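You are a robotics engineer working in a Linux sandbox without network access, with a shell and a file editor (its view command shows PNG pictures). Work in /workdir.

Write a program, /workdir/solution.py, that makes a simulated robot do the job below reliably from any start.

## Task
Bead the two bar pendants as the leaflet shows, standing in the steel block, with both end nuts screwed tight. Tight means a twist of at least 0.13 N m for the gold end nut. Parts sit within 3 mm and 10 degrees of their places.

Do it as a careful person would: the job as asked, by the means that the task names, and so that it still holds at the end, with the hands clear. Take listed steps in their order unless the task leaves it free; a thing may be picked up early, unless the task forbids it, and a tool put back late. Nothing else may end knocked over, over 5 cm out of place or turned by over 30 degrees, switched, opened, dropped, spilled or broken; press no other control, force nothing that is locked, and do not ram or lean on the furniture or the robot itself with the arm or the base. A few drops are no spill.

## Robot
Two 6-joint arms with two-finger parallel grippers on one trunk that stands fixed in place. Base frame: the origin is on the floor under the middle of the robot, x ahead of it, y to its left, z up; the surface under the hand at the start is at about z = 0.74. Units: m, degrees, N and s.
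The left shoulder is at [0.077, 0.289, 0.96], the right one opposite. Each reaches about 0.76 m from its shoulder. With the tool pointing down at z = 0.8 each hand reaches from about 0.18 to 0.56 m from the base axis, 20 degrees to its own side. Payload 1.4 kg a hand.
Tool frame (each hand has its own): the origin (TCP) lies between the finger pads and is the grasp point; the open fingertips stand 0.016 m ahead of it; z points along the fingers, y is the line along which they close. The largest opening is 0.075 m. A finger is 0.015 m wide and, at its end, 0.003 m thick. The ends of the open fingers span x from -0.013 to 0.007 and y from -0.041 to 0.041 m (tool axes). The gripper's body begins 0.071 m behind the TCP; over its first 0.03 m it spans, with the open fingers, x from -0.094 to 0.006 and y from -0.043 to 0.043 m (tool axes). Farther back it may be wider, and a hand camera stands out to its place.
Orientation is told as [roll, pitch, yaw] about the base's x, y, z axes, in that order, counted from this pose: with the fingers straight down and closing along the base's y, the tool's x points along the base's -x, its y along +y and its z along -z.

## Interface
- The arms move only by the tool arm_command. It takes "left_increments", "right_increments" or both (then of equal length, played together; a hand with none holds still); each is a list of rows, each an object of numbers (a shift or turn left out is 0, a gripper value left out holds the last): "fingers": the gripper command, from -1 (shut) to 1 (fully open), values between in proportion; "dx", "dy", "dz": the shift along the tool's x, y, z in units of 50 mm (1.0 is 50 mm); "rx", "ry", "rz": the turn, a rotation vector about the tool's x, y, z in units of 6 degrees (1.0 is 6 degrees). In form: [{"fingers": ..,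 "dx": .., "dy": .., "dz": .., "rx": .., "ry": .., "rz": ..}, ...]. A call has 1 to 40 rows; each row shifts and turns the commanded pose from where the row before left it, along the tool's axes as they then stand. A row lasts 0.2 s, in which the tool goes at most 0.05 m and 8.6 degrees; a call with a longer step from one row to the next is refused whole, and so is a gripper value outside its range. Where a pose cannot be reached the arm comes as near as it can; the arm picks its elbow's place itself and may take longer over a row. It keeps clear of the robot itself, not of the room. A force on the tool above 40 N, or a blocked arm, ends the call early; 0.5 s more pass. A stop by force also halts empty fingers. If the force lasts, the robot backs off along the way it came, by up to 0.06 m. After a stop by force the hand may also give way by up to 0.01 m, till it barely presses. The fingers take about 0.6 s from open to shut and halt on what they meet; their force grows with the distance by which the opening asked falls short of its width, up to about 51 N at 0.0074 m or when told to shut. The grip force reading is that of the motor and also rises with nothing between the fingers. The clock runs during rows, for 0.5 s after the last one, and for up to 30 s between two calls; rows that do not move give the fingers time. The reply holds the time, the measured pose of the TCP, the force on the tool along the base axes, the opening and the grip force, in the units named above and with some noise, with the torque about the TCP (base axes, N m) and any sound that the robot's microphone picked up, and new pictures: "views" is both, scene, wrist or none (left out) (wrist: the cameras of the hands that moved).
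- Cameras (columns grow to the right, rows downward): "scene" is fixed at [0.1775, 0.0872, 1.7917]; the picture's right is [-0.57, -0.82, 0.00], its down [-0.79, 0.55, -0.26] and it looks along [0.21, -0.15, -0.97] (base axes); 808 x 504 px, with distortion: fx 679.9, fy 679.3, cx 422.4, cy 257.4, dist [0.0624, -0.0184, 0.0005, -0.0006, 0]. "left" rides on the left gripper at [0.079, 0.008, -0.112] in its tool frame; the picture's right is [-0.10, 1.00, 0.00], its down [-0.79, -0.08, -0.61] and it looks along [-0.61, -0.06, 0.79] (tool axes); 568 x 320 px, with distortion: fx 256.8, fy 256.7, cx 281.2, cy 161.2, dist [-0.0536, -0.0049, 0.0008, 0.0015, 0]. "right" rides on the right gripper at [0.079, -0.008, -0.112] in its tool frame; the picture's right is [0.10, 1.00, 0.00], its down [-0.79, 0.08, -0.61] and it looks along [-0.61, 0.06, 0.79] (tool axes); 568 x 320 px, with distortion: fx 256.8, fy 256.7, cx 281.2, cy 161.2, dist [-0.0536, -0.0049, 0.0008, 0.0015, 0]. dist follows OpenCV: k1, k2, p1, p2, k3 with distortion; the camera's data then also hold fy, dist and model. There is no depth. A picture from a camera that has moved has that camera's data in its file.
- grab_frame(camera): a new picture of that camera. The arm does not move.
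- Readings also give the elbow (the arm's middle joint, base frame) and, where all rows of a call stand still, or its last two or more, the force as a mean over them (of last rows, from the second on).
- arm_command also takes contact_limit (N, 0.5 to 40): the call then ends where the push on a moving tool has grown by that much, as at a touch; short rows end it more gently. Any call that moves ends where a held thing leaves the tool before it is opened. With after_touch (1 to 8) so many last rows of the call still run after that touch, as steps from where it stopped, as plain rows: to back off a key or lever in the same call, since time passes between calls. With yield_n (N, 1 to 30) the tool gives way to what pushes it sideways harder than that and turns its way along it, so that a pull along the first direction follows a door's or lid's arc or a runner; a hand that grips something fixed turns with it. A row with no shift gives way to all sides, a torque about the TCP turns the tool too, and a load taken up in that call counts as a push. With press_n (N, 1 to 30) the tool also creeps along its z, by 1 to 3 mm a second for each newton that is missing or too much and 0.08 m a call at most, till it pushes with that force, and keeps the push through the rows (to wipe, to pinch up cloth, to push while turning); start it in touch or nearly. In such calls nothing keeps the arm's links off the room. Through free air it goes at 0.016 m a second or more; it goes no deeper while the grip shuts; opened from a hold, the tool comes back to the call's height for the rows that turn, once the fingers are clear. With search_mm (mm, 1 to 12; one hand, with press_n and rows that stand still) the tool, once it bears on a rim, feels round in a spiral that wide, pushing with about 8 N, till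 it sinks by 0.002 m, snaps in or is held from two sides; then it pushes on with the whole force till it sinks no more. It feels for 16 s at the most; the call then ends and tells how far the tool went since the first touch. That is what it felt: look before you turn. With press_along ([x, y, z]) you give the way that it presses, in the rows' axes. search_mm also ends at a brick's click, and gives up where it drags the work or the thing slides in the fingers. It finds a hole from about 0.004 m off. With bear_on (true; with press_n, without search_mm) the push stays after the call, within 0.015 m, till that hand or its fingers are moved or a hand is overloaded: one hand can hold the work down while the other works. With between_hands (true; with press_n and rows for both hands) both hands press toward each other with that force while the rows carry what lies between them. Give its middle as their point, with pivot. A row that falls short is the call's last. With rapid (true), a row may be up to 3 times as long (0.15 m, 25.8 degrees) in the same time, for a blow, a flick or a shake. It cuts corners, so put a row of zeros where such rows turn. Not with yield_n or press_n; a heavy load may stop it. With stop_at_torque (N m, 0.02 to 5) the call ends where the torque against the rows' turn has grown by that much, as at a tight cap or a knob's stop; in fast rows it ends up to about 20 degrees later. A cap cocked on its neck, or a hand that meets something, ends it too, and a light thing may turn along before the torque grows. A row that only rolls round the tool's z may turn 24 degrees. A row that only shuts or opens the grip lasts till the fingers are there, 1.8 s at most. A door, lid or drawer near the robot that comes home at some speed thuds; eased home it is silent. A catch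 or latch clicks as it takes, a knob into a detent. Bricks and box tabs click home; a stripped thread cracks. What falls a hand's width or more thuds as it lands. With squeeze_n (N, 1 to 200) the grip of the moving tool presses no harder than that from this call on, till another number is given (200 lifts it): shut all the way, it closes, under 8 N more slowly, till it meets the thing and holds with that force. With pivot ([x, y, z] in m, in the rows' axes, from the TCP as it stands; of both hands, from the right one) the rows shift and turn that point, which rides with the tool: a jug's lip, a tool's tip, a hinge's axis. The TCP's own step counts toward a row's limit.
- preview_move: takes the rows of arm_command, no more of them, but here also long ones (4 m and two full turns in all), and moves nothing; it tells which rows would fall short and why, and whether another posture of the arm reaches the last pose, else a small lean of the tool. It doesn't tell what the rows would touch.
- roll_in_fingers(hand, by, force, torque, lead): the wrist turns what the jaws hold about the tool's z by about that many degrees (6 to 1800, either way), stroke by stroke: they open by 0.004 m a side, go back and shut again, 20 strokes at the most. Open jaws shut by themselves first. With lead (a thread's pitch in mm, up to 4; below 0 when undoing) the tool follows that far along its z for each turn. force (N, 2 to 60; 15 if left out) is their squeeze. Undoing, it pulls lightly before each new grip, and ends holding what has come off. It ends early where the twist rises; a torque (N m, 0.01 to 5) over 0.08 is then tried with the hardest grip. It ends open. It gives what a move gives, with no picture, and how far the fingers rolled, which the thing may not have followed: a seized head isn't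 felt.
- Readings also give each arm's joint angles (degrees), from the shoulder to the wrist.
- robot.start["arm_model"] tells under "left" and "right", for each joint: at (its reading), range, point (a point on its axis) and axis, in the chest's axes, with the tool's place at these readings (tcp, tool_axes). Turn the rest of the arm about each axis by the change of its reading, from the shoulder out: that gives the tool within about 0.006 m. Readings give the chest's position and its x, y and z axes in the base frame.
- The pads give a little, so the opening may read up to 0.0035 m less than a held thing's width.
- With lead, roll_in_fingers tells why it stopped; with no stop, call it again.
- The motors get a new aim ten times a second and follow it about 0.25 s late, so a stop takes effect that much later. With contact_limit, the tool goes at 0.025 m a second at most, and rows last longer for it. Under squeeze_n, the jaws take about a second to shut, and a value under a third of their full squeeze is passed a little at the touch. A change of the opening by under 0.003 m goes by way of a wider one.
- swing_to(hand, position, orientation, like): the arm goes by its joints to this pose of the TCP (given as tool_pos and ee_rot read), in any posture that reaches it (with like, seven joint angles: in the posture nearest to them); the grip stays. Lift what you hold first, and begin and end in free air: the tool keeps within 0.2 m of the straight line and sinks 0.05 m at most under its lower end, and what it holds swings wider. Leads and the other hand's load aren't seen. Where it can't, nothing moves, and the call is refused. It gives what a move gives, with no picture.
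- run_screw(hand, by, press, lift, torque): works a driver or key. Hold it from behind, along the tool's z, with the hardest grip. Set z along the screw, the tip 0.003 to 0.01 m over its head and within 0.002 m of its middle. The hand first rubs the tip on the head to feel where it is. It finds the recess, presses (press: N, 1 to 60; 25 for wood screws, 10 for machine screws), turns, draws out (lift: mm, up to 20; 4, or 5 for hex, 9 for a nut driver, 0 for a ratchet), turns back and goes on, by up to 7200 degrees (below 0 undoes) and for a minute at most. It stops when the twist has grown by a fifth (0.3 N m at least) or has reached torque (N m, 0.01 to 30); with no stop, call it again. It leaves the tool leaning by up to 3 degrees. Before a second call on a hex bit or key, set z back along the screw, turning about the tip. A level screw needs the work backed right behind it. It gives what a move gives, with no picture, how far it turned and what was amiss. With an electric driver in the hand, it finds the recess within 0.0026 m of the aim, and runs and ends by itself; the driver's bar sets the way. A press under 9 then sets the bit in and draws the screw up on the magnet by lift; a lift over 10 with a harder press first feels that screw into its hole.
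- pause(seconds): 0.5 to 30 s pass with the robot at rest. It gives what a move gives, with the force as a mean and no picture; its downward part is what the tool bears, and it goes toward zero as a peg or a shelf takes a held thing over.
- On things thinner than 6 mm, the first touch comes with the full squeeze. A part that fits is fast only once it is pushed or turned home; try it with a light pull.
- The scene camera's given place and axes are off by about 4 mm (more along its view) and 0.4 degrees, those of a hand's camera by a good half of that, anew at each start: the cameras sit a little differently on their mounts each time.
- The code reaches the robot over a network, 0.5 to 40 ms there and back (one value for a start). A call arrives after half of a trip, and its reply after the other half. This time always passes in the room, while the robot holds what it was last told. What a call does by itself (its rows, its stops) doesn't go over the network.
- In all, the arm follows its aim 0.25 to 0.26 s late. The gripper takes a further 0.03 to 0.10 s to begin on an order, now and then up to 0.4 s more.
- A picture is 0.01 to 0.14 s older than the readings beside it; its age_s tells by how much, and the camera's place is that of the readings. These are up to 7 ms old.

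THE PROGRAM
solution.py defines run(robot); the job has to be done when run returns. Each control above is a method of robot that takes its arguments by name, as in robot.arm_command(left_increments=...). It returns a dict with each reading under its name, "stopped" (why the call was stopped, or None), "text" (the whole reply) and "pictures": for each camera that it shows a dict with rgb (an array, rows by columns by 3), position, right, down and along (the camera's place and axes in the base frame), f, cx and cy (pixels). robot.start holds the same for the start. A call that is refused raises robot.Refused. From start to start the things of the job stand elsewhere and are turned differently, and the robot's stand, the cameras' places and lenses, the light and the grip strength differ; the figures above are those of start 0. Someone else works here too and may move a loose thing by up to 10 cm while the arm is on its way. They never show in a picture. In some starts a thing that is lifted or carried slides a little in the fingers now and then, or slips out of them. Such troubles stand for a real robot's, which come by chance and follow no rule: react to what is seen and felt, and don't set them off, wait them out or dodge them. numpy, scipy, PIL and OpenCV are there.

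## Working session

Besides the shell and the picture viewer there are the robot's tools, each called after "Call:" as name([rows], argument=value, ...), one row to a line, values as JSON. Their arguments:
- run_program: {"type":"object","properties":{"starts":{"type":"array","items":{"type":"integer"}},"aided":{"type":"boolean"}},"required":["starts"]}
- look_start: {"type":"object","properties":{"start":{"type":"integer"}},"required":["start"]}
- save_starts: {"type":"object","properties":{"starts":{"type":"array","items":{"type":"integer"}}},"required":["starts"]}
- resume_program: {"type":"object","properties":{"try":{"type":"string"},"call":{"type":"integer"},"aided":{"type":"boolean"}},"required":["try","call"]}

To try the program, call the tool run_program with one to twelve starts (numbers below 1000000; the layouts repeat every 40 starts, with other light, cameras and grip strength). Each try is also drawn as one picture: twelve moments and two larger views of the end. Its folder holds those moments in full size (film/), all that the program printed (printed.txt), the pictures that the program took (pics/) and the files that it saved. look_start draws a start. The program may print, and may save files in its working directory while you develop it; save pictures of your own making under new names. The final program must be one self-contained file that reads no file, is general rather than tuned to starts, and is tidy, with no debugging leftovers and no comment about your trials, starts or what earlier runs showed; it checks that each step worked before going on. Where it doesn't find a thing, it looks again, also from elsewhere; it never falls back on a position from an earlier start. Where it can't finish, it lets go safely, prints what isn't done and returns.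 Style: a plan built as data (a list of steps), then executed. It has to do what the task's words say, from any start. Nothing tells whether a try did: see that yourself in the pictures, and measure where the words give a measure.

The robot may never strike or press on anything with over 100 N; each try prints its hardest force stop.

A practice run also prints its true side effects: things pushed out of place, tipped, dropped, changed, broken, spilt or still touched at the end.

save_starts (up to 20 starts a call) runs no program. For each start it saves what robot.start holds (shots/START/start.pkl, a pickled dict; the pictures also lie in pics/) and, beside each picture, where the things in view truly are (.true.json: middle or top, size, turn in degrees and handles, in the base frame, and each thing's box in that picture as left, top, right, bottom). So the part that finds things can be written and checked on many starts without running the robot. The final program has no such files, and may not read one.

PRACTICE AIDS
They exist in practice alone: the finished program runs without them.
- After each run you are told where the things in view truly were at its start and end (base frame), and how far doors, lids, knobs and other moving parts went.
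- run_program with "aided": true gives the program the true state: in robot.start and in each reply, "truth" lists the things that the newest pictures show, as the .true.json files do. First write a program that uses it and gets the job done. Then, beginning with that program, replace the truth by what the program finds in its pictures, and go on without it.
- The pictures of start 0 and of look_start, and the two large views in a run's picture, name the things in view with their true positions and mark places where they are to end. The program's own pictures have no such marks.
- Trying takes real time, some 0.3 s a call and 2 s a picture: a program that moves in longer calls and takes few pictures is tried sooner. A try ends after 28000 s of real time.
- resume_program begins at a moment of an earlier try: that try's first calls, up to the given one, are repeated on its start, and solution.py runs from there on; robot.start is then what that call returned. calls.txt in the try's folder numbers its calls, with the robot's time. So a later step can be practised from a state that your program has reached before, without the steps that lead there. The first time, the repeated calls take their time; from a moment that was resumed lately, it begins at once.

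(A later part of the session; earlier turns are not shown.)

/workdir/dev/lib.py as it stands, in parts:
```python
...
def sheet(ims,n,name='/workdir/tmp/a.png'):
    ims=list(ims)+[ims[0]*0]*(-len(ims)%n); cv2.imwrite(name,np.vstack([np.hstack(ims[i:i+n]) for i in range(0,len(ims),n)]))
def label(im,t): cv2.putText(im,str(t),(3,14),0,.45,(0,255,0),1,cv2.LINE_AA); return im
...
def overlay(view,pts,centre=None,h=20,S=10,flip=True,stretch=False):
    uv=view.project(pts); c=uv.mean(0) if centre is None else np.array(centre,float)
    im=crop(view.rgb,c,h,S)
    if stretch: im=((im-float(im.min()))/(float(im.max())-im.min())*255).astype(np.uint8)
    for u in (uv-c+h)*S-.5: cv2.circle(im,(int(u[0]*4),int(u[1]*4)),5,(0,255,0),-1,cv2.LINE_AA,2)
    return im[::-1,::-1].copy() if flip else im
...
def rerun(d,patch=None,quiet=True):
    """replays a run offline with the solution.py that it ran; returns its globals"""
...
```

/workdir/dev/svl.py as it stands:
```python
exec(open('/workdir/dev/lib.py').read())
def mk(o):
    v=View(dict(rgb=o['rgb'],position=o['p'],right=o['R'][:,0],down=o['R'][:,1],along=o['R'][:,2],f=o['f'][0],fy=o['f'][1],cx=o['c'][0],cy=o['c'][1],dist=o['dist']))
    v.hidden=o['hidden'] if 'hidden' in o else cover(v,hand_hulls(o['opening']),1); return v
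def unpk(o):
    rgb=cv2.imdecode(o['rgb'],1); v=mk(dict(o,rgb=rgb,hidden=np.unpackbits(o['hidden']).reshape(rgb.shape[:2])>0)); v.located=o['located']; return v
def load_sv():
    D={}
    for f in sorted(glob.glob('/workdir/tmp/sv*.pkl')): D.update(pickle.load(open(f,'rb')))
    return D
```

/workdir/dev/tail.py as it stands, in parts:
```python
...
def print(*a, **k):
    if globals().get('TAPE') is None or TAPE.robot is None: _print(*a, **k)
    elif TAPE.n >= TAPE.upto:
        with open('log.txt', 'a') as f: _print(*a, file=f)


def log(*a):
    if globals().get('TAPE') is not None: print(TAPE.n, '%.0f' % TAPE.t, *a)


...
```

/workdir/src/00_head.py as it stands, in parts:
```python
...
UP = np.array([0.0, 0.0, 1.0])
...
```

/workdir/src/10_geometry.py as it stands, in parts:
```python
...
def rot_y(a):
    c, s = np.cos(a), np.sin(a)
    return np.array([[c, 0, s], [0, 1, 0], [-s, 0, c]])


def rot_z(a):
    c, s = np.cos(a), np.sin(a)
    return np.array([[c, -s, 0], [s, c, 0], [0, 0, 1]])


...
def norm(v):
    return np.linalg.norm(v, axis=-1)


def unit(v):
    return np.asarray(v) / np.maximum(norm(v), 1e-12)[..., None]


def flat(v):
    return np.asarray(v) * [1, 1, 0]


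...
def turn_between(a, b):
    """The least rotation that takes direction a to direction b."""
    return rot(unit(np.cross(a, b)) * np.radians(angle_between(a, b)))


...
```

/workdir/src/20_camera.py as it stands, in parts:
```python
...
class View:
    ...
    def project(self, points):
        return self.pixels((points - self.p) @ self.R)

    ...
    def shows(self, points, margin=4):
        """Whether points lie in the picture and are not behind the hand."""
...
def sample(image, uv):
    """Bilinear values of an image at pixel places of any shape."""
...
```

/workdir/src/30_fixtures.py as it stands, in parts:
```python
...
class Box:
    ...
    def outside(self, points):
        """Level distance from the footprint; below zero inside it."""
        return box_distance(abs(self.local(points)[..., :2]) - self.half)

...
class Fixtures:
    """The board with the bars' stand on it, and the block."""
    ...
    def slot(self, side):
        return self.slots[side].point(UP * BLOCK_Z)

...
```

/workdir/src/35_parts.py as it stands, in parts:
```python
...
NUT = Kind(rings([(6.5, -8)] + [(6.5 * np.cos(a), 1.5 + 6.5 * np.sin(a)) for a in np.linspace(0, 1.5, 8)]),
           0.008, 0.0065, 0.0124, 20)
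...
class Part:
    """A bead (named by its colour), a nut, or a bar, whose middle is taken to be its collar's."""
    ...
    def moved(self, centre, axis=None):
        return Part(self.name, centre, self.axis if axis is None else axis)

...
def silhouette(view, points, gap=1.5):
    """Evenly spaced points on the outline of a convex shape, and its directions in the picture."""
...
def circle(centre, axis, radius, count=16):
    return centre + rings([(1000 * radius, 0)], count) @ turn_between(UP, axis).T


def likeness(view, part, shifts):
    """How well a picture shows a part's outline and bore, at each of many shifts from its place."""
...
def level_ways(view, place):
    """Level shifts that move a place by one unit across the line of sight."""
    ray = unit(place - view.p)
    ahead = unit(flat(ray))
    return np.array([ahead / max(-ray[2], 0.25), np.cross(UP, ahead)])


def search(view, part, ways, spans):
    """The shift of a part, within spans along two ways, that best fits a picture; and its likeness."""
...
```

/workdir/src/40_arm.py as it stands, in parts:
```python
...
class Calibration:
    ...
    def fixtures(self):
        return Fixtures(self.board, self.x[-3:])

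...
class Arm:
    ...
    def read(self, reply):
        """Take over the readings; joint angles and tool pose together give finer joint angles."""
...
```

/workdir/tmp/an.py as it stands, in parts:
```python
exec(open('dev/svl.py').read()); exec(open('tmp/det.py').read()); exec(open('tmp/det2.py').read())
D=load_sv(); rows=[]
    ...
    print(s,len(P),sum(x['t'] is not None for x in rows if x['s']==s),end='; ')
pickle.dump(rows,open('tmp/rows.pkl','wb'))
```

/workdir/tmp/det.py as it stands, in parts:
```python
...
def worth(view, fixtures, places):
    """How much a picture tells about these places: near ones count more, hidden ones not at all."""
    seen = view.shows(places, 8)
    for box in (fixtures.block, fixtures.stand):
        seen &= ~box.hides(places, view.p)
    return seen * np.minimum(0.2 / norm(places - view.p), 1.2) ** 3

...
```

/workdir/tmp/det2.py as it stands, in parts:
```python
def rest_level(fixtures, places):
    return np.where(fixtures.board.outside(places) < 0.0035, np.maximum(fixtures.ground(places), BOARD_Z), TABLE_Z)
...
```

View /workdir/tmp/a.png

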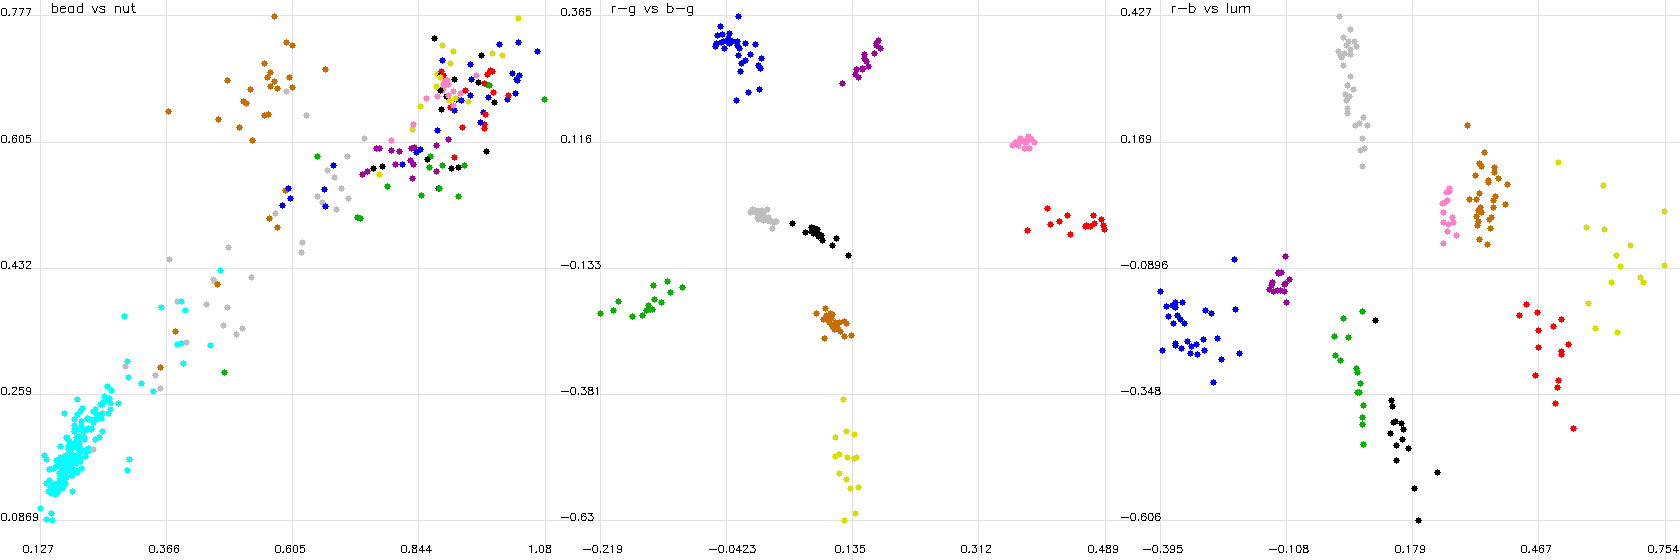

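```bash
cd /workdir; cat > tmp/an2.py <<'E'
exec(open('dev/svl.py').read())
rows=pickle.load(open('tmp/rows.pkl','rb')); D=load_sv(); ims=[]
for x in rows:
    w=np.array([o['w'] for o in x['v']]); 
    if not len(w): continue
    b=max(w@[o[k][1] for o in x['v']]/w.sum() for k in ('red','nut'))
    if (x['t'] and b<.47) or (not x['t'] and b>.33):
        F=Fixtures(D[x['s']]['board']); t=min(D[x['s']]['truth'],key=lambda t:norm(flat(t[1]-x['p'])))
        print(len(ims)//3,x['s'],bool(x['t']),t[0],t[2],'%.2f %.2f'%(b,x['sc']),'out %.0f'%(F.board.outside(t[1])*1e3),(x['p']-t[1])*1e3,[(o['k'],round(float(o['w']),2),round(max(o['red'][1],o['nut'][1]),2)) for o in x['v']].__repr__().replace('np.float64',''))
        vs=sorted(x['v'],key=lambda o:-o['w'])[:3]
        ims+=[label(cv2.resize(o['crop'],(120,120)),len(ims)//3) for o in vs]+[np.zeros((120,120,3),np.uint8)]*(3-len(vs))
sheet(ims,12)
E
python3 tmp/an2.py
```

```text
0 42 False red 0 0.34 0.14 out 43 [-68.  156.5   0.5] [(4, 0.16, (0.34))]
1 62 True white 0 0.40 0.24 out 47 [ 6.  -2.   0.5] [(1, 0.12, (0.35)), (2, 0.19, (0.46)), (3, 0.16, (0.38))]
2 100 True white 90 0.39 0.22 out 57 [ 0.5 -1.  -0.5] [(1, 0.12, (0.34)), (2, 0.22, (0.53)), (3, 0.16, (0.28)), (5, 0.06, (0.38))]
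3 100 False black 0 0.39 0.15 out 43 [-69.5 129.5   0.5] [(4, 0.15, (0.39))]
4 105 True white 0 0.46 0.28 out 63 [5.  1.  0.5] [(6, 0.11, (0.34)), (7, 0.19, (0.49)), (8, 0.17, (0.49))]
5 105 True nut 90 0.36 0.19 out 10 [-0.5 -2.5  0.5] [(1, 0.06, (0.35)), (5, 0.11, (0.26)), (6, 0.09, (0.29)), (9, 0.24, (0.44))]
6 105 False red 0 0.37 0.12 out -1 [-118.   178.5   -9.5] [(4, 0.15, (0.37))]
7 107 False blue 129 0.39 0.14 out 29 [-88.   69.5  -0.5] [(4, 0.15, (0.39))]
8 108 True white 0 0.36 0.23 out 47 [6.  0.  0.5] [(0, 0.09, (0.31)), (1, 0.11, (0.28)), (2, 0.16, (0.46)), (3, 0.17, (0.43)), (6, 0.09, (0.24)), (7, 0.08, (0.26))]
9 108 False green 90 0.39 0.15 out 55 [-62.  121.   -0.5] [(4, 0.15, (0.39))]
10 111 False nut 90 0.47 0.31 out 15 [-1.   8.5  0.5] [(1, 0.11, (0.15)), (5, 0.11, (0.38)), (6, 0.13, (0.28)), (7, 0.24, (0.61)), (8, 0.25, (0.61))]
11 111 True white 0 0.44 0.27 out 24 [3.5 2.  0.5] [(0, 0.11, (0.36)), (1, 0.11, (0.31)), (3, 0.27, (0.58)), (6, 0.07, (0.22))]
12 111 True white 0 0.30 0.19 out -14 [2.5 5.  0.5] [(5, 0.11, (0.33)), (6, 0.18, (0.3)), (7, 0.25, (0.3))]
13 117 True white 0 0.35 0.17 out 42 [ 5.  -2.5  0.5] [(0, 0.09, (0.24)), (1, 0.12, (0.26)), (2, 0.17, (0.36)), (3, 0.15, (0.41)), (5, 0.07, (0.28)), (6, 0.11, (0.35)), (7, 0.18, (0.41))]
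14 117 False yellow 0 0.40 0.15 out 28 [-88.5  41.    0.5] [(4, 0.16, (0.4))]
15 87 False white 0 0.40 0.13 out 38 [-219.87   11.25    0.5 ] [(4, 0.15, (0.4))]
16 91 False purple 0 0.45 0.15 out -55 [-167.5  141.5   -9.5] [(4, 0.16, (0.45))]
17 94 True white 90 0.44 0.26 out 33 [-0.5 -3.5 -0.5] [(4, 0.31, (0.48)), (6, 0.08, (0.32))]
18 95 True white 0 0.46 0.26 out 29 [-2.5 -3.5  0.5] [(2, 0.32, (0.49)), (3, 0.19, (0.45)), (5, 0.16, (0.54)), (7, 0.16, (0.4))]
19 95 True nut 90 0.38 0.21 out 12 [ 0.5 -1.5  0.5] [(1, 0.06, (0.36)), (5, 0.1, (0.38)), (6, 0.1, (0.21)), (9, 0.23, (0.48))]
20 95 True white 0 0.23 0.17 out -8 [ 5.5 -2.5  0.5] [(0, 0.1, (0.2)), (1, 0.17, (0.18)), (2, 0.14, (0.35)), (5, 0.11, (0.15)), (6, 0.18, (0.25))]
21 95 False red 0 0.38 0.13 out 32 [-79.   80.5   0.5] [(4, 0.16, (0.38))]
22 96 True nut 90 0.46 0.32 out 8 [1.5 2.  0.5] [(1, 0.08, (0.21)), (5, 0.17, (0.4)), (9, 0.31, (0.56))]
```

View /workdir/tmp/a.png

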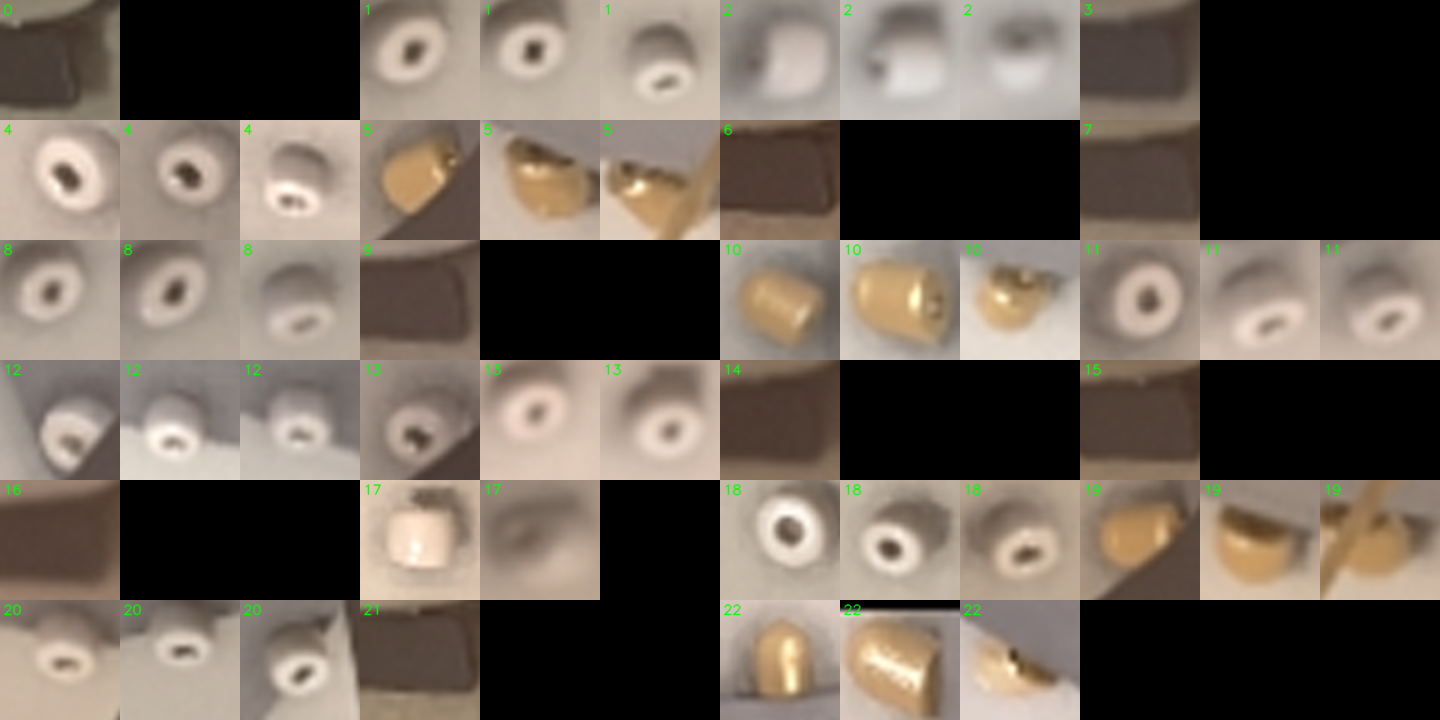

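```bash
cd /workdir; cat > tmp/det3.py <<'E'
def resting(name, place, floor, tilt=0.0, azimuth=0.0):
    part = Part(name, place, rot_z(np.radians(azimuth)) @ rot_y(np.radians(tilt)) @ UP)
    return part.moved(flat(place) + (floor + part.depth) * UP)

def joint_search(views, weights, part, span, step=0.001):
    """The place near a part's that best fits several pictures, each of which may be a little off."""
    steps = np.arange(-span, span + 1e-6, step)
    shifts = np.array(list(product(steps, steps, [0])))
    maps = [likeness(view, part, shifts).reshape(len(steps), -1).astype(np.float32) for view in views]
    score = np.average([0.3 * m + 0.7 * cv2.dilate(m, np.ones((3, 3))) for m in maps], 0, weights).ravel()
    return score.max(), part.moved(part.centre + shifts[score.argmax()])

def poses_of(name):
    out=[(0,0)]
    out+=[(90,a) for a in range(0,360 if name=='nut' else 180,15)]+[(129,a) for a in range(0,360,15)]
    return out
E
cat > tmp/an.py <<'E'
exec(open('dev/svl.py').read()); exec(open('tmp/det.py').read()); exec(open('tmp/det2.py').read()); exec(open('tmp/det3.py').read())
import time
D=load_sv(); ims=[]
for s,r in D.items():
    F=Fixtures(r['board'],r['block']); E=[unpk(o) for o in r['extra']]; V=[unpk(o) for o in r['views']]
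    for n,c,t,y in r['truth']:
        if not 15<t<165: continue
        floor=float(rest_level(F,c))
        for VV,tag in ((V,'far '),(E,'near')):
            vs=sorted([v for v in VV if worth(v,F,c)>.05],key=lambda v:-worth(v,F,c))[:3]
            if not vs: continue
            w=[worth(v,F,c) for v in vs]; t0=time.time()
            res=sorted([joint_search(vs,w,resting(n,c,floor,*p),.004)+(p,) for p in poses_of(n)],key=lambda a:-a[0])
            b=res[0]; other=next(x for x in res if (abs if n!='nut' else float)(x[1].axis@b[1].axis)<.8)
            print(s,n,t,y,tag,len(vs),'best %.2f'%b[0],b[2],(b[1].centre-c)*1e3,'other %.2f'%other[0],other[2],'upright %.2f'%next(x[0] for x in res if x[2][0]==0),'%.1fs'%(time.time()-t0))
        if tag=='near' and vs:
            for v in vs: ims.append(label(overlay(v,silhouette(v,b[1].points,3)[0],h=24,S=4,flip=False),f'{s} {n} {t}'))
            ims+=[ims[0]*0]*(3-len(vs))
sheet(ims,9)
E
python3 tmp/an.py
```

```text
100 white 90 88.0 far  3 best 0.42 (90, 0) [-1.   0.   0.4] other 0.38 (0, 0) upright 0.38 0.6s
100 white 90 88.0 near 3 best 0.43 (90, 150) [-1.   -3.    0.39] other 0.43 (0, 0) upright 0.43 0.7s
100 nut 129 -10.0 far  3 best 0.68 (129, 270) [ 0.   -1.    0.44] other 0.62 (129, 75) upright 0.53 0.5s
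100 nut 129 -10.0 near 3 best 0.75 (129, 270) [ 0.   -1.    0.44] other 0.68 (90, 255) upright 0.48 0.5s
105 nut 90 -73.0 far  3 best 0.37 (129, 345) [0.   0.   1.43] other 0.36 (90, 105) upright 0.20 0.4s
105 nut 90 -73.0 near 3 best 0.67 (90, 15) [0.   0.   0.49] other 0.57 (90, 195) upright 0.50 0.5s
107 blue 129 -60.0 far  2 best 0.58 (0, 0) [ 1.  1. -1.] other 0.56 (90, 165) upright 0.58 0.4s
107 blue 129 -60.0 near 3 best 0.91 (129, 330) [0.   1.   1.43] other 0.64 (0, 0) upright 0.64 0.7s
107 blue 90 95.0 far  3 best 0.58 (129, 0) [-1.    0.    1.43] other 0.57 (90, 90) upright 0.51 0.6s
107 blue 90 95.0 near 3 best 0.61 (0, 0) [ 0.  0. -1.] other 0.59 (129, 15) upright 0.61 0.7s
108 green 90 -99.0 far  3 best 0.68 (129, 180) [1.   0.   1.43] other 0.65 (90, 165) upright 0.62 0.6s
108 green 90 -99.0 near 3 best 0.69 (0, 0) [ 1. -1. -1.] other 0.64 (129, 345) upright 0.69 0.7s
111 nut 90 -114.0 far  3 best 0.24 (129, 285) [0.   4.   1.43] other 0.22 (90, 255) upright 0.09 0.4s
111 nut 90 -114.0 near 3 best 0.53 (90, 330) [1.   2.   0.49] other 0.51 (129, 0) upright 0.47 0.3s
117 nut 129 -147.0 far  3 best 0.63 (129, 270) [ 0.   -1.    0.44] other 0.57 (90, 270) upright 0.46 0.3s
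117 nut 129 -147.0 near 3 best 0.56 (129, 270) [0.   0.   0.44] other 0.54 (129, 60) upright 0.36 0.4s
87 blue 129 67.0 far  3 best 0.56 (0, 0) [ 0.  1. -1.] other 0.54 (90, 120) upright 0.56 0.4s
91 nut 129 146.0 far  2 best 0.59 (90, 270) [ 0.   0.  -0.5] other 0.58 (129, 270) upright 0.49 0.2s
91 nut 129 146.0 near 3 best 0.70 (129, 270) [0.   0.   0.44] other 0.60 (90, 255) upright 0.41 0.3s
94 white 90 -178.0 far  2 best 0.47 (129, 120) [ 0.   -3.    1.43] other 0.46 (90, 0) upright 0.37 0.2s
94 white 90 -178.0 near 3 best 0.47 (90, 90) [0.  0.  0.4] other 0.45 (129, 90) upright 0.40 0.4s
95 nut 90 88.0 far  3 best 0.45 (129, 60) [-2.    3.    1.43] other 0.42 (90, 105) upright 0.26 0.3s
95 nut 90 88.0 near 3 best 0.61 (90, 0) [ 1.  -1.   0.5] other 0.57 (90, 180) upright 0.43 0.3s
96 nut 90 -180.0 far  2 best 0.56 (90, 270) [0.  0.  0.5] other 0.55 (129, 270) upright 0.46 0.3s
96 nut 90 -180.0 near 3 best 0.62 (90, 270) [0.  3.  0.5] other 0.58 (129, 285) upright 0.42 0.5s
```

View /workdir/tmp/a.png

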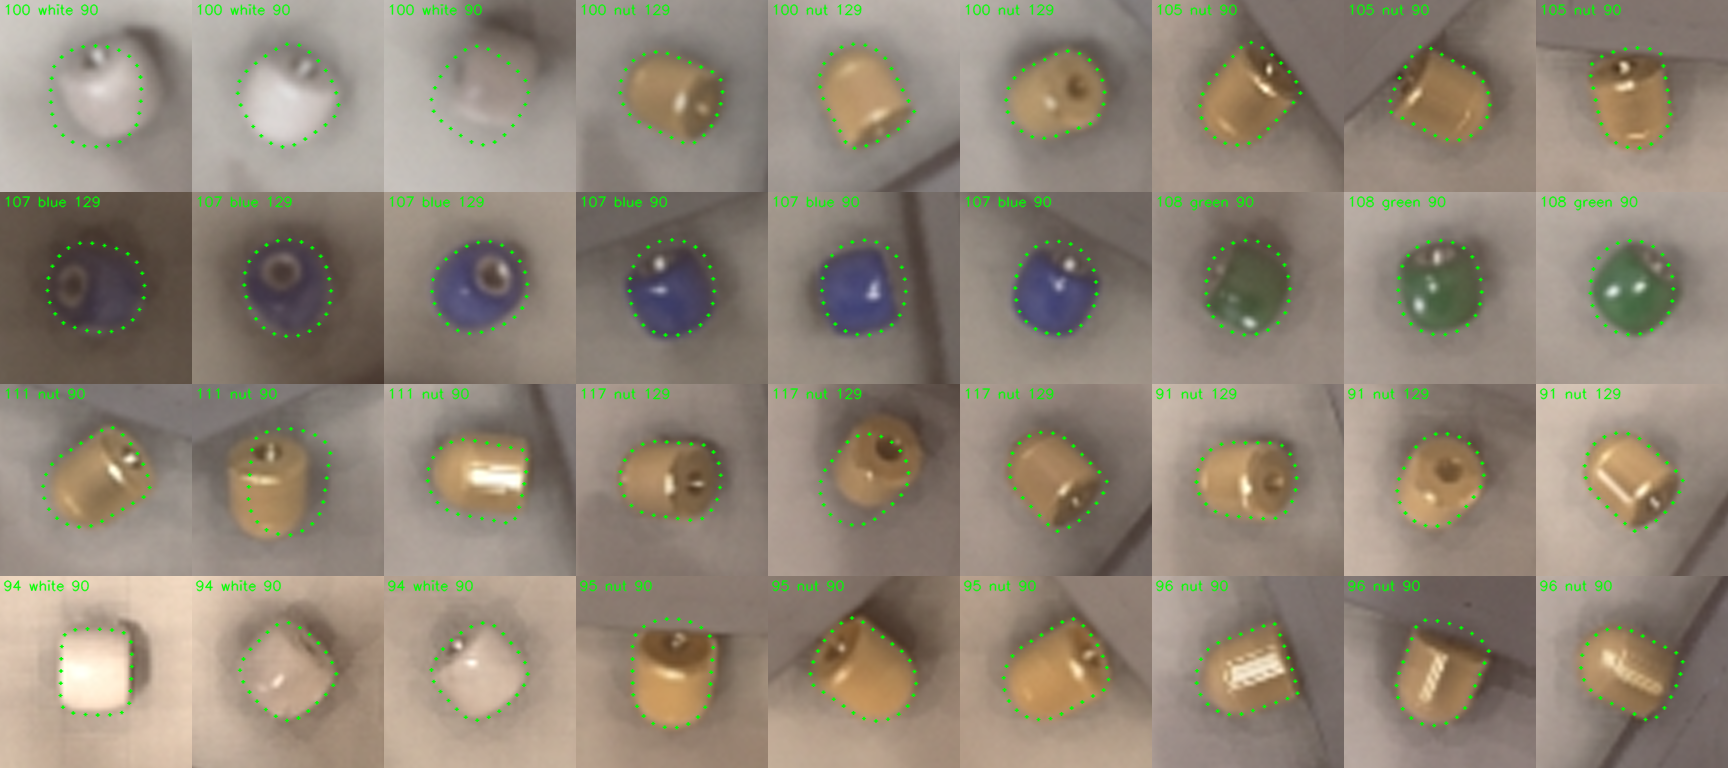

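```bash
cd /workdir; cat > tmp/det4.py <<'E'
def line_support(view, line, along, shifts):
    places = line + shifts[:, None]
    seen = view.shows(places)
    doubled = np.c_[along[:, 0] ** 2 - along[:, 1] ** 2, 2 * along[:, 0] * along[:, 1]]
    support = (sample(view.lines, view.project(places)) * doubled).sum(2)
    return (support * seen).sum(1), seen.sum(1)
def ring_line(view, centre, axis, radius, gap=1.5):
    return silhouette(view, circle(centre, axis, radius, 32), gap)
def terms(view, part, shifts, RIM=(0.0058,0.0062)):
    line, along = silhouette(view, part.points)
    s, n = line_support(view, line, along, shifts)
    out = [s / (0.7 * n + 0.3 * len(line)), 0*s, 0*s, 0*s, 0*s]
    facing = part.axis @ unit(view.p - part.centre)
    nut = part.kind is NUT
    if abs(facing) > 0.15 and not (nut and facing > 0):
        normal = np.sign(facing) * part.axis
        end = part.centre + part.kind.half * normal
        l, a = ring_line(view, end, normal, RIM[nut])
        inner = (l - end) @ (view.p - end - ((view.p - end) @ normal) * normal) > 0
        out[1] = line_support(view, l[inner], a[inner], shifts)[0] / len(line)
        l, a = ring_line(view, end, normal, 0.0021)
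        out[2] = line_support(view, l, a, shifts)[0] / len(line)
        bore, liner, face = (sample(view.logs, view.project(circle(end, part.axis, r) + shifts[:, None])).mean(2)
                             for r in (0.0011, 0.0029, 0.0045))
        out[3] = np.tanh((liner - bore) / 0.15).mean(1) * np.clip((abs(facing)-.5)/.2,0,1)
        out[4] = np.tanh((liner - face) / 0.15).mean(1) * np.clip((abs(facing)-.3)/.2,0,1)*(not nut)
    return np.array(out)
E
cat > tmp/an.py <<'E'
exec(open('dev/svl.py').read())
for k in ('','2','3','4'): exec(open(f'tmp/det{k}.py').read())
D=load_sv(); cases=[]
st=np.arange(-.005,.00501,.0005); SH=np.array(list(product(st,st)))
def table(vs,n,c,floor): return np.array([[terms(v,resting(n,c,floor,*p),SH@level_ways(v,c)) for p in poses_of(n)] for v in vs],np.float32)
for s,r in D.items():
    F=Fixtures(r['board'],r['block']); E=[unpk(o) for o in r['extra']]
    for n,c,t,y in r['truth']:
        vs=[v for v in E if worth(v,F,c)>.6][:3]
        if not vs: continue
        floor=float(rest_level(F,c))
        if 15<t<165: ax=resting(n,c,floor,t,{100:270,117:270,91:270,107:330}[s] if t==129 else y+90).axis
        else: ax=UP
        cases.append(dict(s=s,n=n,t=t,ax=ax,T=table(vs,n,c,floor)))
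pickle.dump(cases,open('tmp/cases.pkl','wb')); print(len(cases))
E
time python3 tmp/an.py
cat > tmp/an2.py <<'E'
exec(open('dev/svl.py').read())
for k in ('','2','3','4'): exec(open(f'tmp/det{k}.py').read())
cases=pickle.load(open('tmp/cases.pkl','rb'))
for W in ([1,0,0,.25,.15],[1,1,0,.25,.15],[1,1,1,.25,.15],[1,1,1,.1,.1],[1,1.5,1.5,.1,.1],[1,2,1,0.1,0.1],[1,2,2,0,0]):
    out=[]
    for c in cases:
        S=np.einsum('vpts,t->vps',c['T'],np.array(W,np.float32)).max(2).mean(0); n=c['n']
        A=np.array([resting(n,UP,0,*p).axis for p in poses_of(n)]); d=A@c['ax']; d=d if n=='nut' else abs(d); e=np.degrees(np.arccos(np.clip(d,-1,1)))
        m=S[e<24].max()-S[e>30].max()
        if 15<c['t']<165 or m<.08: out.append('%s%s%d:%.0f/%.2f'%(c['s'],n[0],c['t'],e[S.argmax()],m))
    print(W,' '.join(out))
E
python3 tmp/an2.py
```

```text
24
[1, 0, 0, 0.25, 0.15] 100w90:41/-0.04 100n129:0/0.13 105n90:2/0.10 107b129:0/0.29 107b90:90/-0.01 108g90:90/-0.08 111w0:51/-0.14 111n90:9/0.11 117n129:0/0.17 91n129:0/0.23 94w90:39/-0.04 95n90:178/-0.10 96n90:0/0.10
[1, 1, 0, 0.25, 0.15] 100w90:90/-0.08 100n129:0/0.17 105n90:2/0.16 107b129:0/0.29 107b90:90/-0.08 108g90:90/-0.09 111w0:51/-0.20 111n90:9/0.13 117n129:0/0.28 91n129:0/0.30 94w90:2/0.01 95n90:178/-0.20 96n90:0/0.11
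[1, 1, 1, 0.25, 0.15] 100w90:90/-0.08 100n129:0/0.24 105n90:2/0.15 107b129:0/0.33 107b90:90/-0.14 108g90:90/-0.13 111w0:51/-0.14 111n90:9/0.15 117n129:0/0.31 91n129:0/0.36 94w90:2/0.00 95n90:178/-0.20 96n90:0/0.13
[1, 1, 1, 0.1, 0.1] 100w90:90/-0.06 100n129:0/0.20 105n90:2/0.17 107b129:0/0.30 107b90:90/-0.08 108g90:90/-0.05 111w0:51/-0.08 111n90:9/0.14 117n129:0/0.25 91n129:0/0.29 94w90:2/0.00 95n90:178/-0.19 96n90:0/0.09
[1, 1.5, 1.5, 0.1, 0.1] 100w90:90/-0.06 100g0:0/0.04 100n129:0/0.21 105n90:2/0.10 107b129:0/0.31 107b90:90/-0.12 108g90:90/-0.08 111w0:51/-0.10 111n90:9/0.06 117n129:0/0.29 91n129:0/0.34 94w90:2/0.00 95n90:178/-0.26 96n90:0/0.07
[1, 2, 1, 0.1, 0.1] 100w90:90/-0.10 100g0:0/0.01 100n129:0/0.14 105n90:2/0.04 107r0:0/0.01 107b129:0/0.26 107b90:90/-0.14 108g90:90/-0.07 111w0:51/-0.12 111n90:53/-0.01 117n129:0/0.29 91n129:0/0.33 94w90:90/-0.02 95n90:178/-0.32 96n90:0/0.04
[1, 2, 2, 0, 0] 100w90:88/-0.07 100g0:51/-0.12 100n129:0/0.18 105n90:2/0.04 107r0:0/0.01 107b129:0/0.23 107b90:90/-0.13 107p0:0/0.04 108b0:0/0.01 108g90:90/-0.07 111w0:51/-0.10 111n90:53/-0.04 117n129:0/0.27 91n129:0/0.35 94w90:90/-0.02 95n90:178/-0.34 96n90:90/-0.03
real	0m39.458s
user	0m39.486s
sys	0m0.176s
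```

```bash
cd /workdir; cat > tmp/det5.py <<'E'
def surface(profile, count=24, gap=0.7):
    """points, normals, areas, materials"""
    rows=[]
    for (r0,z0,m),(r1,z1,_) in zip(profile,profile[1:]):
        L=np.hypot(r1-r0,z1-z0); n=max(1,round(L/gap))
        for t in (np.arange(n)+.5)/n:
            r,z=r0+t*(r1-r0),z0+t*(z1-z0); k=max(4,int(2*np.pi*r/1.0)); a=np.linspace(0,2*np.pi,k,endpoint=False)
            nr,nz=(z1-z0)/L,-(r1-r0)/L
            rows.append(np.c_[r*np.cos(a)/1e3,r*np.sin(a)/1e3,np.full(k,z/1e3),nr*np.cos(a),nr*np.sin(a),np.full(k,nz),np.full(k,L/n*2*np.pi*r/k),np.full(k,m)])
    return np.vstack(rows)
SB=surface([(0,-6,2),(2.1,-6,1),(3.4,-6,3),(5.8,-6,0),(6.7,-5.2,0),(7.2,-3,0),(7.4,0,0),(7.2,3,0),(6.7,5.2,0),(5.8,6,3),(3.4,6,1),(2.1,6,2),(0,6,2)])
SN=surface([(0,-8,2),(2.1,-8,3),(6.3,-8,0),(6.5,-7.6,0)]+[(6.5*np.cos(a),1.5+6.5*np.sin(a),0) for a in np.linspace(0,np.pi/2,7)])
def shading(view, part, clean):
    S=SN if part.kind is NUT else SB; T=turn_between(UP,part.axis)
    P=part.centre+S[:,:3]@T.T; N=S[:,3:6]@T.T; f=N@unit(view.p-part.centre); k=(f>.25)&view.shows(P)
    if k.sum()<30: return np.zeros(4)
    w=np.sqrt(f[k]*S[k,6]); y=sample(clean,view.project(P[k])); m=S[k,7]
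    X=np.c_[np.ones(k.sum()),N[k],m==1,m==2,m==3]*w[:,None]; y=y*w[:,None]
    c=np.linalg.lstsq(X,y,rcond=None)[0]; r=((y-X@c)**2).sum()/(w@w)
    c0=(w@y)/(w@w); t=((y-w[:,None]*c0)**2).sum()/(w@w)
    return np.array([r,t,c[5].mean(),c[4].mean()])
E
cat > tmp/an.py <<'E'
exec(open('dev/svl.py').read())
for k in ('','2','3','4','5'): exec(open(f'tmp/det{k}.py').read())
D=load_sv(); cases=pickle.load(open('tmp/cases.pkl','rb')); i=0
st=np.arange(-.005,.00501,.0005); SH=np.array(list(product(st,st)))
for s,r in D.items():
    F=Fixtures(r['board'],r['block']); E=[unpk(o) for o in r['extra']]
    for n,c,t,y in r['truth']:
        vs=[v for v in E if worth(v,F,c)>.6][:3]
        if not vs: continue
        floor=float(rest_level(F,c)); C=cases[i]; i+=1
        S=np.einsum('vpts,t->vps',C['T'],np.array([1,.5,.5,.1,.1],np.float32)); out=[]
        for v,Sv in zip(vs,S):
            clean=np.minimum(v.logs,cv2.morphologyEx(v.logs,cv2.MORPH_OPEN,cv2.getStructuringElement(2,(5,5)))+.2)
            out.append([shading(v,resting(n,c+SH[sp.argmax()]@level_ways(v,c),floor,*p),clean) for p,sp in zip(poses_of(n),Sv)])
        C['S']=S.max(2); C['H']=np.array(out); C['steep']=[np.degrees(np.arcsin(unit(v.p-c)[2])) for v in vs]
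pickle.dump(cases,open('tmp/cases.pkl','wb'))
E
time python3 tmp/an.py
cat > tmp/an2.py <<'E'
exec(open('dev/svl.py').read())
for k in ('','2','3','4'): exec(open(f'tmp/det{k}.py').read())
cases=pickle.load(open('tmp/cases.pkl','rb'))
for a,b,g in ((1,0,0),(0,1,0),(1,.2,0),(1,.4,0),(0,0,1),(1,0,.5),(1,0,1)):
    out=[]
    for c in cases:
        H=c['H']; S=(a*c['S']-b*np.log(H[...,0]+1e-3)+g*(1-H[...,0]/(H[...,1]+1e-3))).mean(0); n=c['n']
        A=np.array([resting(n,UP,0,*p).axis for p in poses_of(n)]); d=A@c['ax']; d=d if n=='nut' else abs(d); e=np.degrees(np.arccos(np.clip(d,-1,1)))
        m=S[e<24].max()-S[e>30].max()
        if 15<c['t']<165 or m<.08: out.append('%s%s%d:%.0f/%.2f'%(c['s'],n[0],c['t'],e[S.argmax()],m))
    print(a,b,g,' '.join(out))
print([(c['s'],c['n'],c['t'],np.round(c['steep'])) for c in cases])
E
python3 tmp/an2.py
```

```text
1 0 0 100w90:90/-0.04 100n129:0/0.14 105n90:2/0.15 107b129:0/0.27 107b90:90/-0.02 108g90:90/-0.02 111w0:51/-0.09 111n90:9/0.12 117n129:0/0.18 91n129:0/0.23 94w90:2/0.01 95n90:178/-0.13 96n90:0/0.09
0 1 0 100w90:2/0.27 100n129:0/0.27 105n90:2/0.21 107b129:12/0.41 107b90:45/-0.03 108g90:9/0.02 111n90:6/0.16 117n129:0/0.38 91n129:0/0.07 94w90:2/0.89 95n90:178/-0.35 96n90:132/-0.07
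1 0.2 0 100w90:2/0.05 100n129:0/0.26 105n90:2/0.27 107b129:0/0.38 107b90:5/0.02 108g90:6/0.04 111n90:9/0.15 117n129:0/0.32 91n129:0/0.29 94w90:2/0.22 95n90:178/-0.20 96n90:0/0.16
1 0.4 0 100w90:2/0.13 100n129:0/0.33 105n90:2/0.36 107b129:12/0.46 107b90:5/0.07 108g90:9/0.11 111n90:9/0.18 117n129:0/0.41 91n129:0/0.33 94w90:2/0.40 95n90:178/-0.27 96n90:0/0.14
0 0 1 100w90:2/0.04 100g0:0/0.03 100n129:0/0.16 105n90:2/0.03 107r0:0/0.02 107b129:12/0.08 107b90:45/-0.12 107p0:0/0.07 108g90:72/-0.01 108p0:0/0.07 111n90:6/0.04 117n129:0/0.15 91n129:0/0.03 94w90:2/0.13 94b0:51/-0.04 94g0:0/0.01 95n90:178/-0.10 96n90:180/-0.01
1 0 0.5 100w90:2/0.00 100n129:0/0.27 105n90:2/0.17 107b129:0/0.37 107b90:5/0.01 108g90:6/0.05 111n90:9/0.15 117n129:0/0.30 91n129:0/0.27 94w90:2/0.09 95n90:178/-0.18 96n90:0/0.14
1 0 1 100w90:2/0.04 100n129:0/0.36 105n90:2/0.18 107b129:0/0.41 107b90:5/0.01 108g90:6/0.13 111n90:6/0.19 117n129:0/0.37 91n129:0/0.28 94w90:2/0.17 95n90:178/-0.23 96n90:0/0.14
[(100, 'white', 90, array([57., 54., 54.])), (100, 'green', 0, array([36.])), (100, 'nut', 129, array([64., 64., 65.])), (105, 'nut', 90, array([64., 65., 64.])), (107, 'red', 0, array([60.])), (107, 'blue', 129, array([65., 65., 65.])), (107, 'yellow', 0, array([68., 56.])), (107, 'blue', 90, array([65., 66., 65.])), (107, 'purple', 0, array([43.])), (107, 'pink', 0, array([42.])), (108, 'black', 0, array([45., 50.])), (108, 'green', 90, array([64., 64., 64.])), (108, 'purple', 0, array([43.])), (111, 'white', 0, array([38.])), (111, 'nut', 90, array([55., 52., 54.])), (117, 'nut', 129, array([64., 64., 64.])), (91, 'nut', 129, array([64., 64., 63.])), (94, 'white', 90, array([64., 64., 65.])), (94, 'black', 0, array([50., 63.])), (94, 'green', 0, array([48.])), (94, 'pink', 0, array([46., 51., 64.])), (94, 'purple',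 0, array([50.])), (95, 'nut', 90, array([48., 47., 50.])), (96, 'nut', 90, array([64., 64., 63.]))]
real	0m7.435s
user	0m7.395s
sys	0m0.244s
```

```bash
cd /workdir; cat > tmp/an.py <<'E'
exec(open('dev/svl.py').read())
out=[]
for d in ('runs/024_start44','runs/024_start42','runs/023_start46'):
    def patch(G):
        J=G['Job']; l0=J.look
        def look(self,arm):
            v=l0(self,arm)
            if not self.hold and sys._getframe(1).f_code.co_name in('string','cap','seat'):
                side=sys._getframe(1).f_locals['side']
                out.append(dict(run=d,rgb=v.rgb,p=v.p,R=v.R,f=v.f,c=v.c,dist=v.dist,hidden=v.hidden,slot=self.fixtures.slot(side),stack=list(self.strung[side]),board=self.fixtures.board.place,block=self.fixtures.block.place))
            return v
        J.look=look
    rerun(d,patch)
pickle.dump(out,open('tmp/stack.pkl','wb'))
ims=[]
for o in out:
    v=mk(o); k=len(o['stack'])-1
    part=Part(o['stack'][-1],o['slot']+UP*(.009+.012*k-.006))
    ims.append(label(overlay(v,silhouette(v,part.points,4)[0],centre=v.project(o['slot']+.03*UP),h=55,S=2,flip=True),o['run'][-2:]+o['stack'][-1]))
sheet(ims,8)
E
time python3 tmp/an.py
```

```text
  end: Trouble('the nut was not where it had been seen')
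  end: Trouble('the bar did not go into its slot')
real	1m28.866s
user	1m27.860s
sys	0m1.334s
```

View /workdir/tmp/a.png

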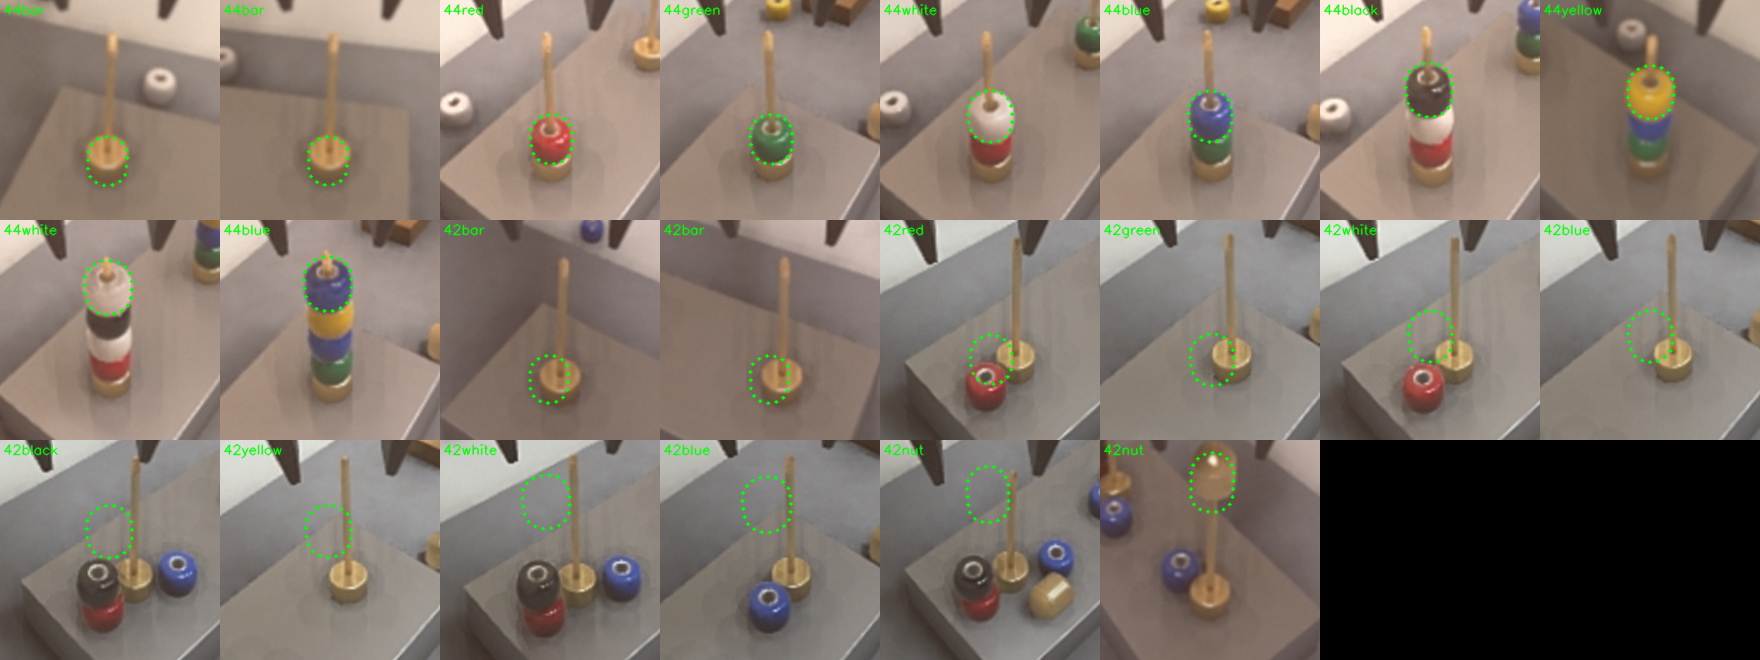

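```bash
cd /workdir; cat > tmp/an.py <<'E'
exec(open('dev/svl.py').read())
for k in ('','2','3','4','5'): exec(open(f'tmp/det{k}.py').read())
D=load_sv(); cases=[]
st=np.arange(-.005,.00501,.0005); SH=np.array(list(product(st,st)))
WS=np.array([[1,0,0,.25,.15],[1,0,0,.1,.1],[1,.5,.5,.1,.1]],np.float32)
def one(v,n,c,floor):
    clean=np.minimum(v.logs,cv2.morphologyEx(v.logs,cv2.MORPH_OPEN,cv2.getStructuringElement(2,(5,5)))+.2); out=[]
    ways=level_ways(v,c)
    for p in poses_of(n):
        S=WS@terms(v,resting(n,c,floor,*p),SH@ways)
        out.append([[s.max(),shading(v,resting(n,c+SH[s.argmax()]@ways,floor,*p),clean)[0]] for s in S])
    return np.array(out)
for s,r in D.items():
    F=Fixtures(r['board'],r['block']); E=[unpk(o) for o in r['extra']]
    for n,c,t,y in r['truth']:
        vs=[v for v in E if worth(v,F,c)>.6][:3]
        if not vs or not 15<t<165: continue
        floor=float(rest_level(F,c))
        ax=resting(n,c,floor,t,{100:270,117:270,91:270,107:330}[s] if t==129 else y+90-180*(s==95)).axis
        cases.append(dict(s=s,n=n,t=t,ax=ax,X=np.array([one(v,n,c,floor) for v in vs])))
for f in ('tmp/ds.pkl','tmp/ds2.pkl'):
  for o in pickle.load(open(f,'rb')):
    if o['mode']=='hover' and o['name']!='bar':
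        v=mk(o); p=Part(o['name'],o['centre']); sh,l=search(v,p,level_ways(v,p.centre),(.009,.009))
        cases.append(dict(s=o['run'],n=o['name'],t=0,ax=UP,l=l,X=np.array([one(v,o['name'],p.centre+sh,p.centre[2]-p.kind.half)])))
pickle.dump(cases,open('tmp/cases2.pkl','wb')); print(len(cases))
E
time python3 tmp/an.py
cat > tmp/an2.py <<'E'
exec(open('dev/svl.py').read())
for k in ('','2','3','4'): exec(open(f'tmp/det{k}.py').read())
cases=pickle.load(open('tmp/cases2.pkl','rb'))
for k in range(3):
  for b in (.3,.5):
    out=[];up=[];single=[]
    for c in cases:
        Sv=c['X'][:,:,k,0]-b*np.log(c['X'][:,:,k,1]+1e-3); S=Sv.mean(0); n=c['n']
        A=np.array([resting(n,UP,0,*p).axis for p in poses_of(n)]); d=A@c['ax']; d=d if n=='nut' else abs(d); e=np.degrees(np.arccos(np.clip(d,-1,1)))
        m=S[e<24].max()-S[e>30].max()
        if c['t']: out.append('%s%s%d:%.0f/%.2f'%(c['s'],n[0],c['t'],e[S.argmax()],m)); single+=list(Sv[:,0]-Sv[:,1:].max(1))
        else: up.append((round(float(m),2),c['s'],n,round(float(c['l']),2)))
    print(k,b,' '.join(out)); print('    upright margin on tilted',np.sort(single)[::-1][:8],'on upright',sorted(up)[:7],len(up))
E
python3 tmp/an2.py
```

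```text
27
0 0.3 100w90:2/0.10 100n129:0/0.33 105n90:2/0.26 107b129:0/0.50 107b90:5/0.07 108g90:6/0.02 111n90:9/0.15 117n129:0/0.39 91n129:0/0.36 94w90:2/0.32 95n90:2/0.16 96n90:0/0.12
    upright margin on tilted [ 0.04  0.01 -0.02 -0.03 -0.05 -0.11 -0.12 -0.13] on upright [(-0.35, '41', 'red', 0.2), (-0.13, '53', 'blue', 0.7), (0.08, '44', 'red', 0.86), (0.1, '44', 'white', 0.86), (0.17, '44', 'white', 0.63), (0.2, '44', 'white', 0.79), (0.28, '53', 'white', 0.85)] 15
0 0.5 100w90:2/0.18 100n129:0/0.42 105n90:2/0.32 107b129:0/0.63 107b90:5/0.12 108g90:6/0.08 111n90:6/0.18 117n129:0/0.47 91n129:0/0.39 94w90:2/0.53 95n90:2/0.21 96n90:0/0.11
    upright margin on tilted [ 0.02 -0.04 -0.07 -0.07 -0.08 -0.19 -0.23 -0.23] on upright [(-0.53, '41', 'red', 0.2), (-0.2, '53', 'blue', 0.7), (-0.01, '44', 'red', 0.86), (0.07, '44', 'white', 0.86), (0.19, '44', 'white', 0.63), (0.27, '44', 'white', 0.79), (0.31, '44', 'yellow', 0.9)] 15
1 0.3 100w90:2/0.11 100n129:0/0.28 105n90:2/0.26 107b129:0/0.38 107b90:5/0.12 108g90:6/0.10 111n90:6/0.15 117n129:0/0.32 91n129:0/0.27 94w90:2/0.32 95n90:2/0.18 96n90:0/0.12
    upright margin on tilted [-0.02 -0.03 -0.06 -0.06 -0.08 -0.11 -0.11 -0.15] on upright [(-0.35, '41', 'red', 0.2), (-0.13, '53', 'blue', 0.7), (-0.08, '44', 'red', 0.86), (0.09, '44', 'white', 0.63), (0.1, '53', 'white', 0.85), (0.11, '44', 'white', 0.86), (0.16, '44', 'yellow', 0.9)] 15
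1 0.5 100w90:2/0.20 100n129:0/0.37 105n90:2/0.34 107b129:0/0.49 107b90:5/0.17 108g90:6/0.13 111n90:6/0.18 117n129:0/0.42 91n129:0/0.32 94w90:2/0.53 95n90:2/0.24 96n90:0/0.11
    upright margin on tilted [-0.03 -0.08 -0.1  -0.11 -0.13 -0.15 -0.21 -0.23] on upright [(-0.53, '41', 'red', 0.2), (-0.2, '53', 'blue', 0.7), (-0.17, '44', 'red', 0.86), (0.1, '44', 'white', 0.63), (0.17, '44', 'white', 0.86), (0.18, '44', 'yellow', 0.9), (0.19, '53', 'white', 0.85)] 15
2 0.3 100w90:2/0.09 100n129:0/0.30 105n90:2/0.34 107b129:0/0.43 107b90:5/0.04 108g90:6/0.07 111n90:9/0.16 117n129:0/0.36 91n129:0/0.31 94w90:2/0.31 95n90:2/0.24 96n90:0/0.15
    upright margin on tilted [ 0.01 -0.01 -0.03 -0.08 -0.08 -0.14 -0.17 -0.18] on upright [(-0.33, '41', 'red', 0.2), (-0.11, '53', 'blue', 0.7), (-0.06, '44', 'red', 0.86), (0.05, '53', 'white', 0.85), (0.11, '44', 'yellow', 0.9), (0.16, '44', 'white', 0.63), (0.21, '44', 'white', 0.79)] 15
2 0.5 100w90:2/0.16 100n129:0/0.37 105n90:2/0.38 107b129:12/0.50 107b90:5/0.09 108g90:9/0.15 111n90:9/0.19 117n129:0/0.45 91n129:0/0.35 94w90:2/0.49 95n90:2/0.31 96n90:0/0.14
    upright margin on tilted [ 0.01 -0.09 -0.1  -0.1  -0.16 -0.23 -0.26 -0.27] on upright [(-0.51, '41', 'red', 0.2), (-0.18, '53', 'blue', 0.7), (-0.12, '44', 'red', 0.86), (0.12, '44', 'yellow', 0.9), (0.14, '53', 'white', 0.85), (0.16, '44', 'white', 0.63), (0.28, '44', 'white', 0.79)] 15
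real	0m47.959s
user	0m47.737s
sys	0m0.395s
```

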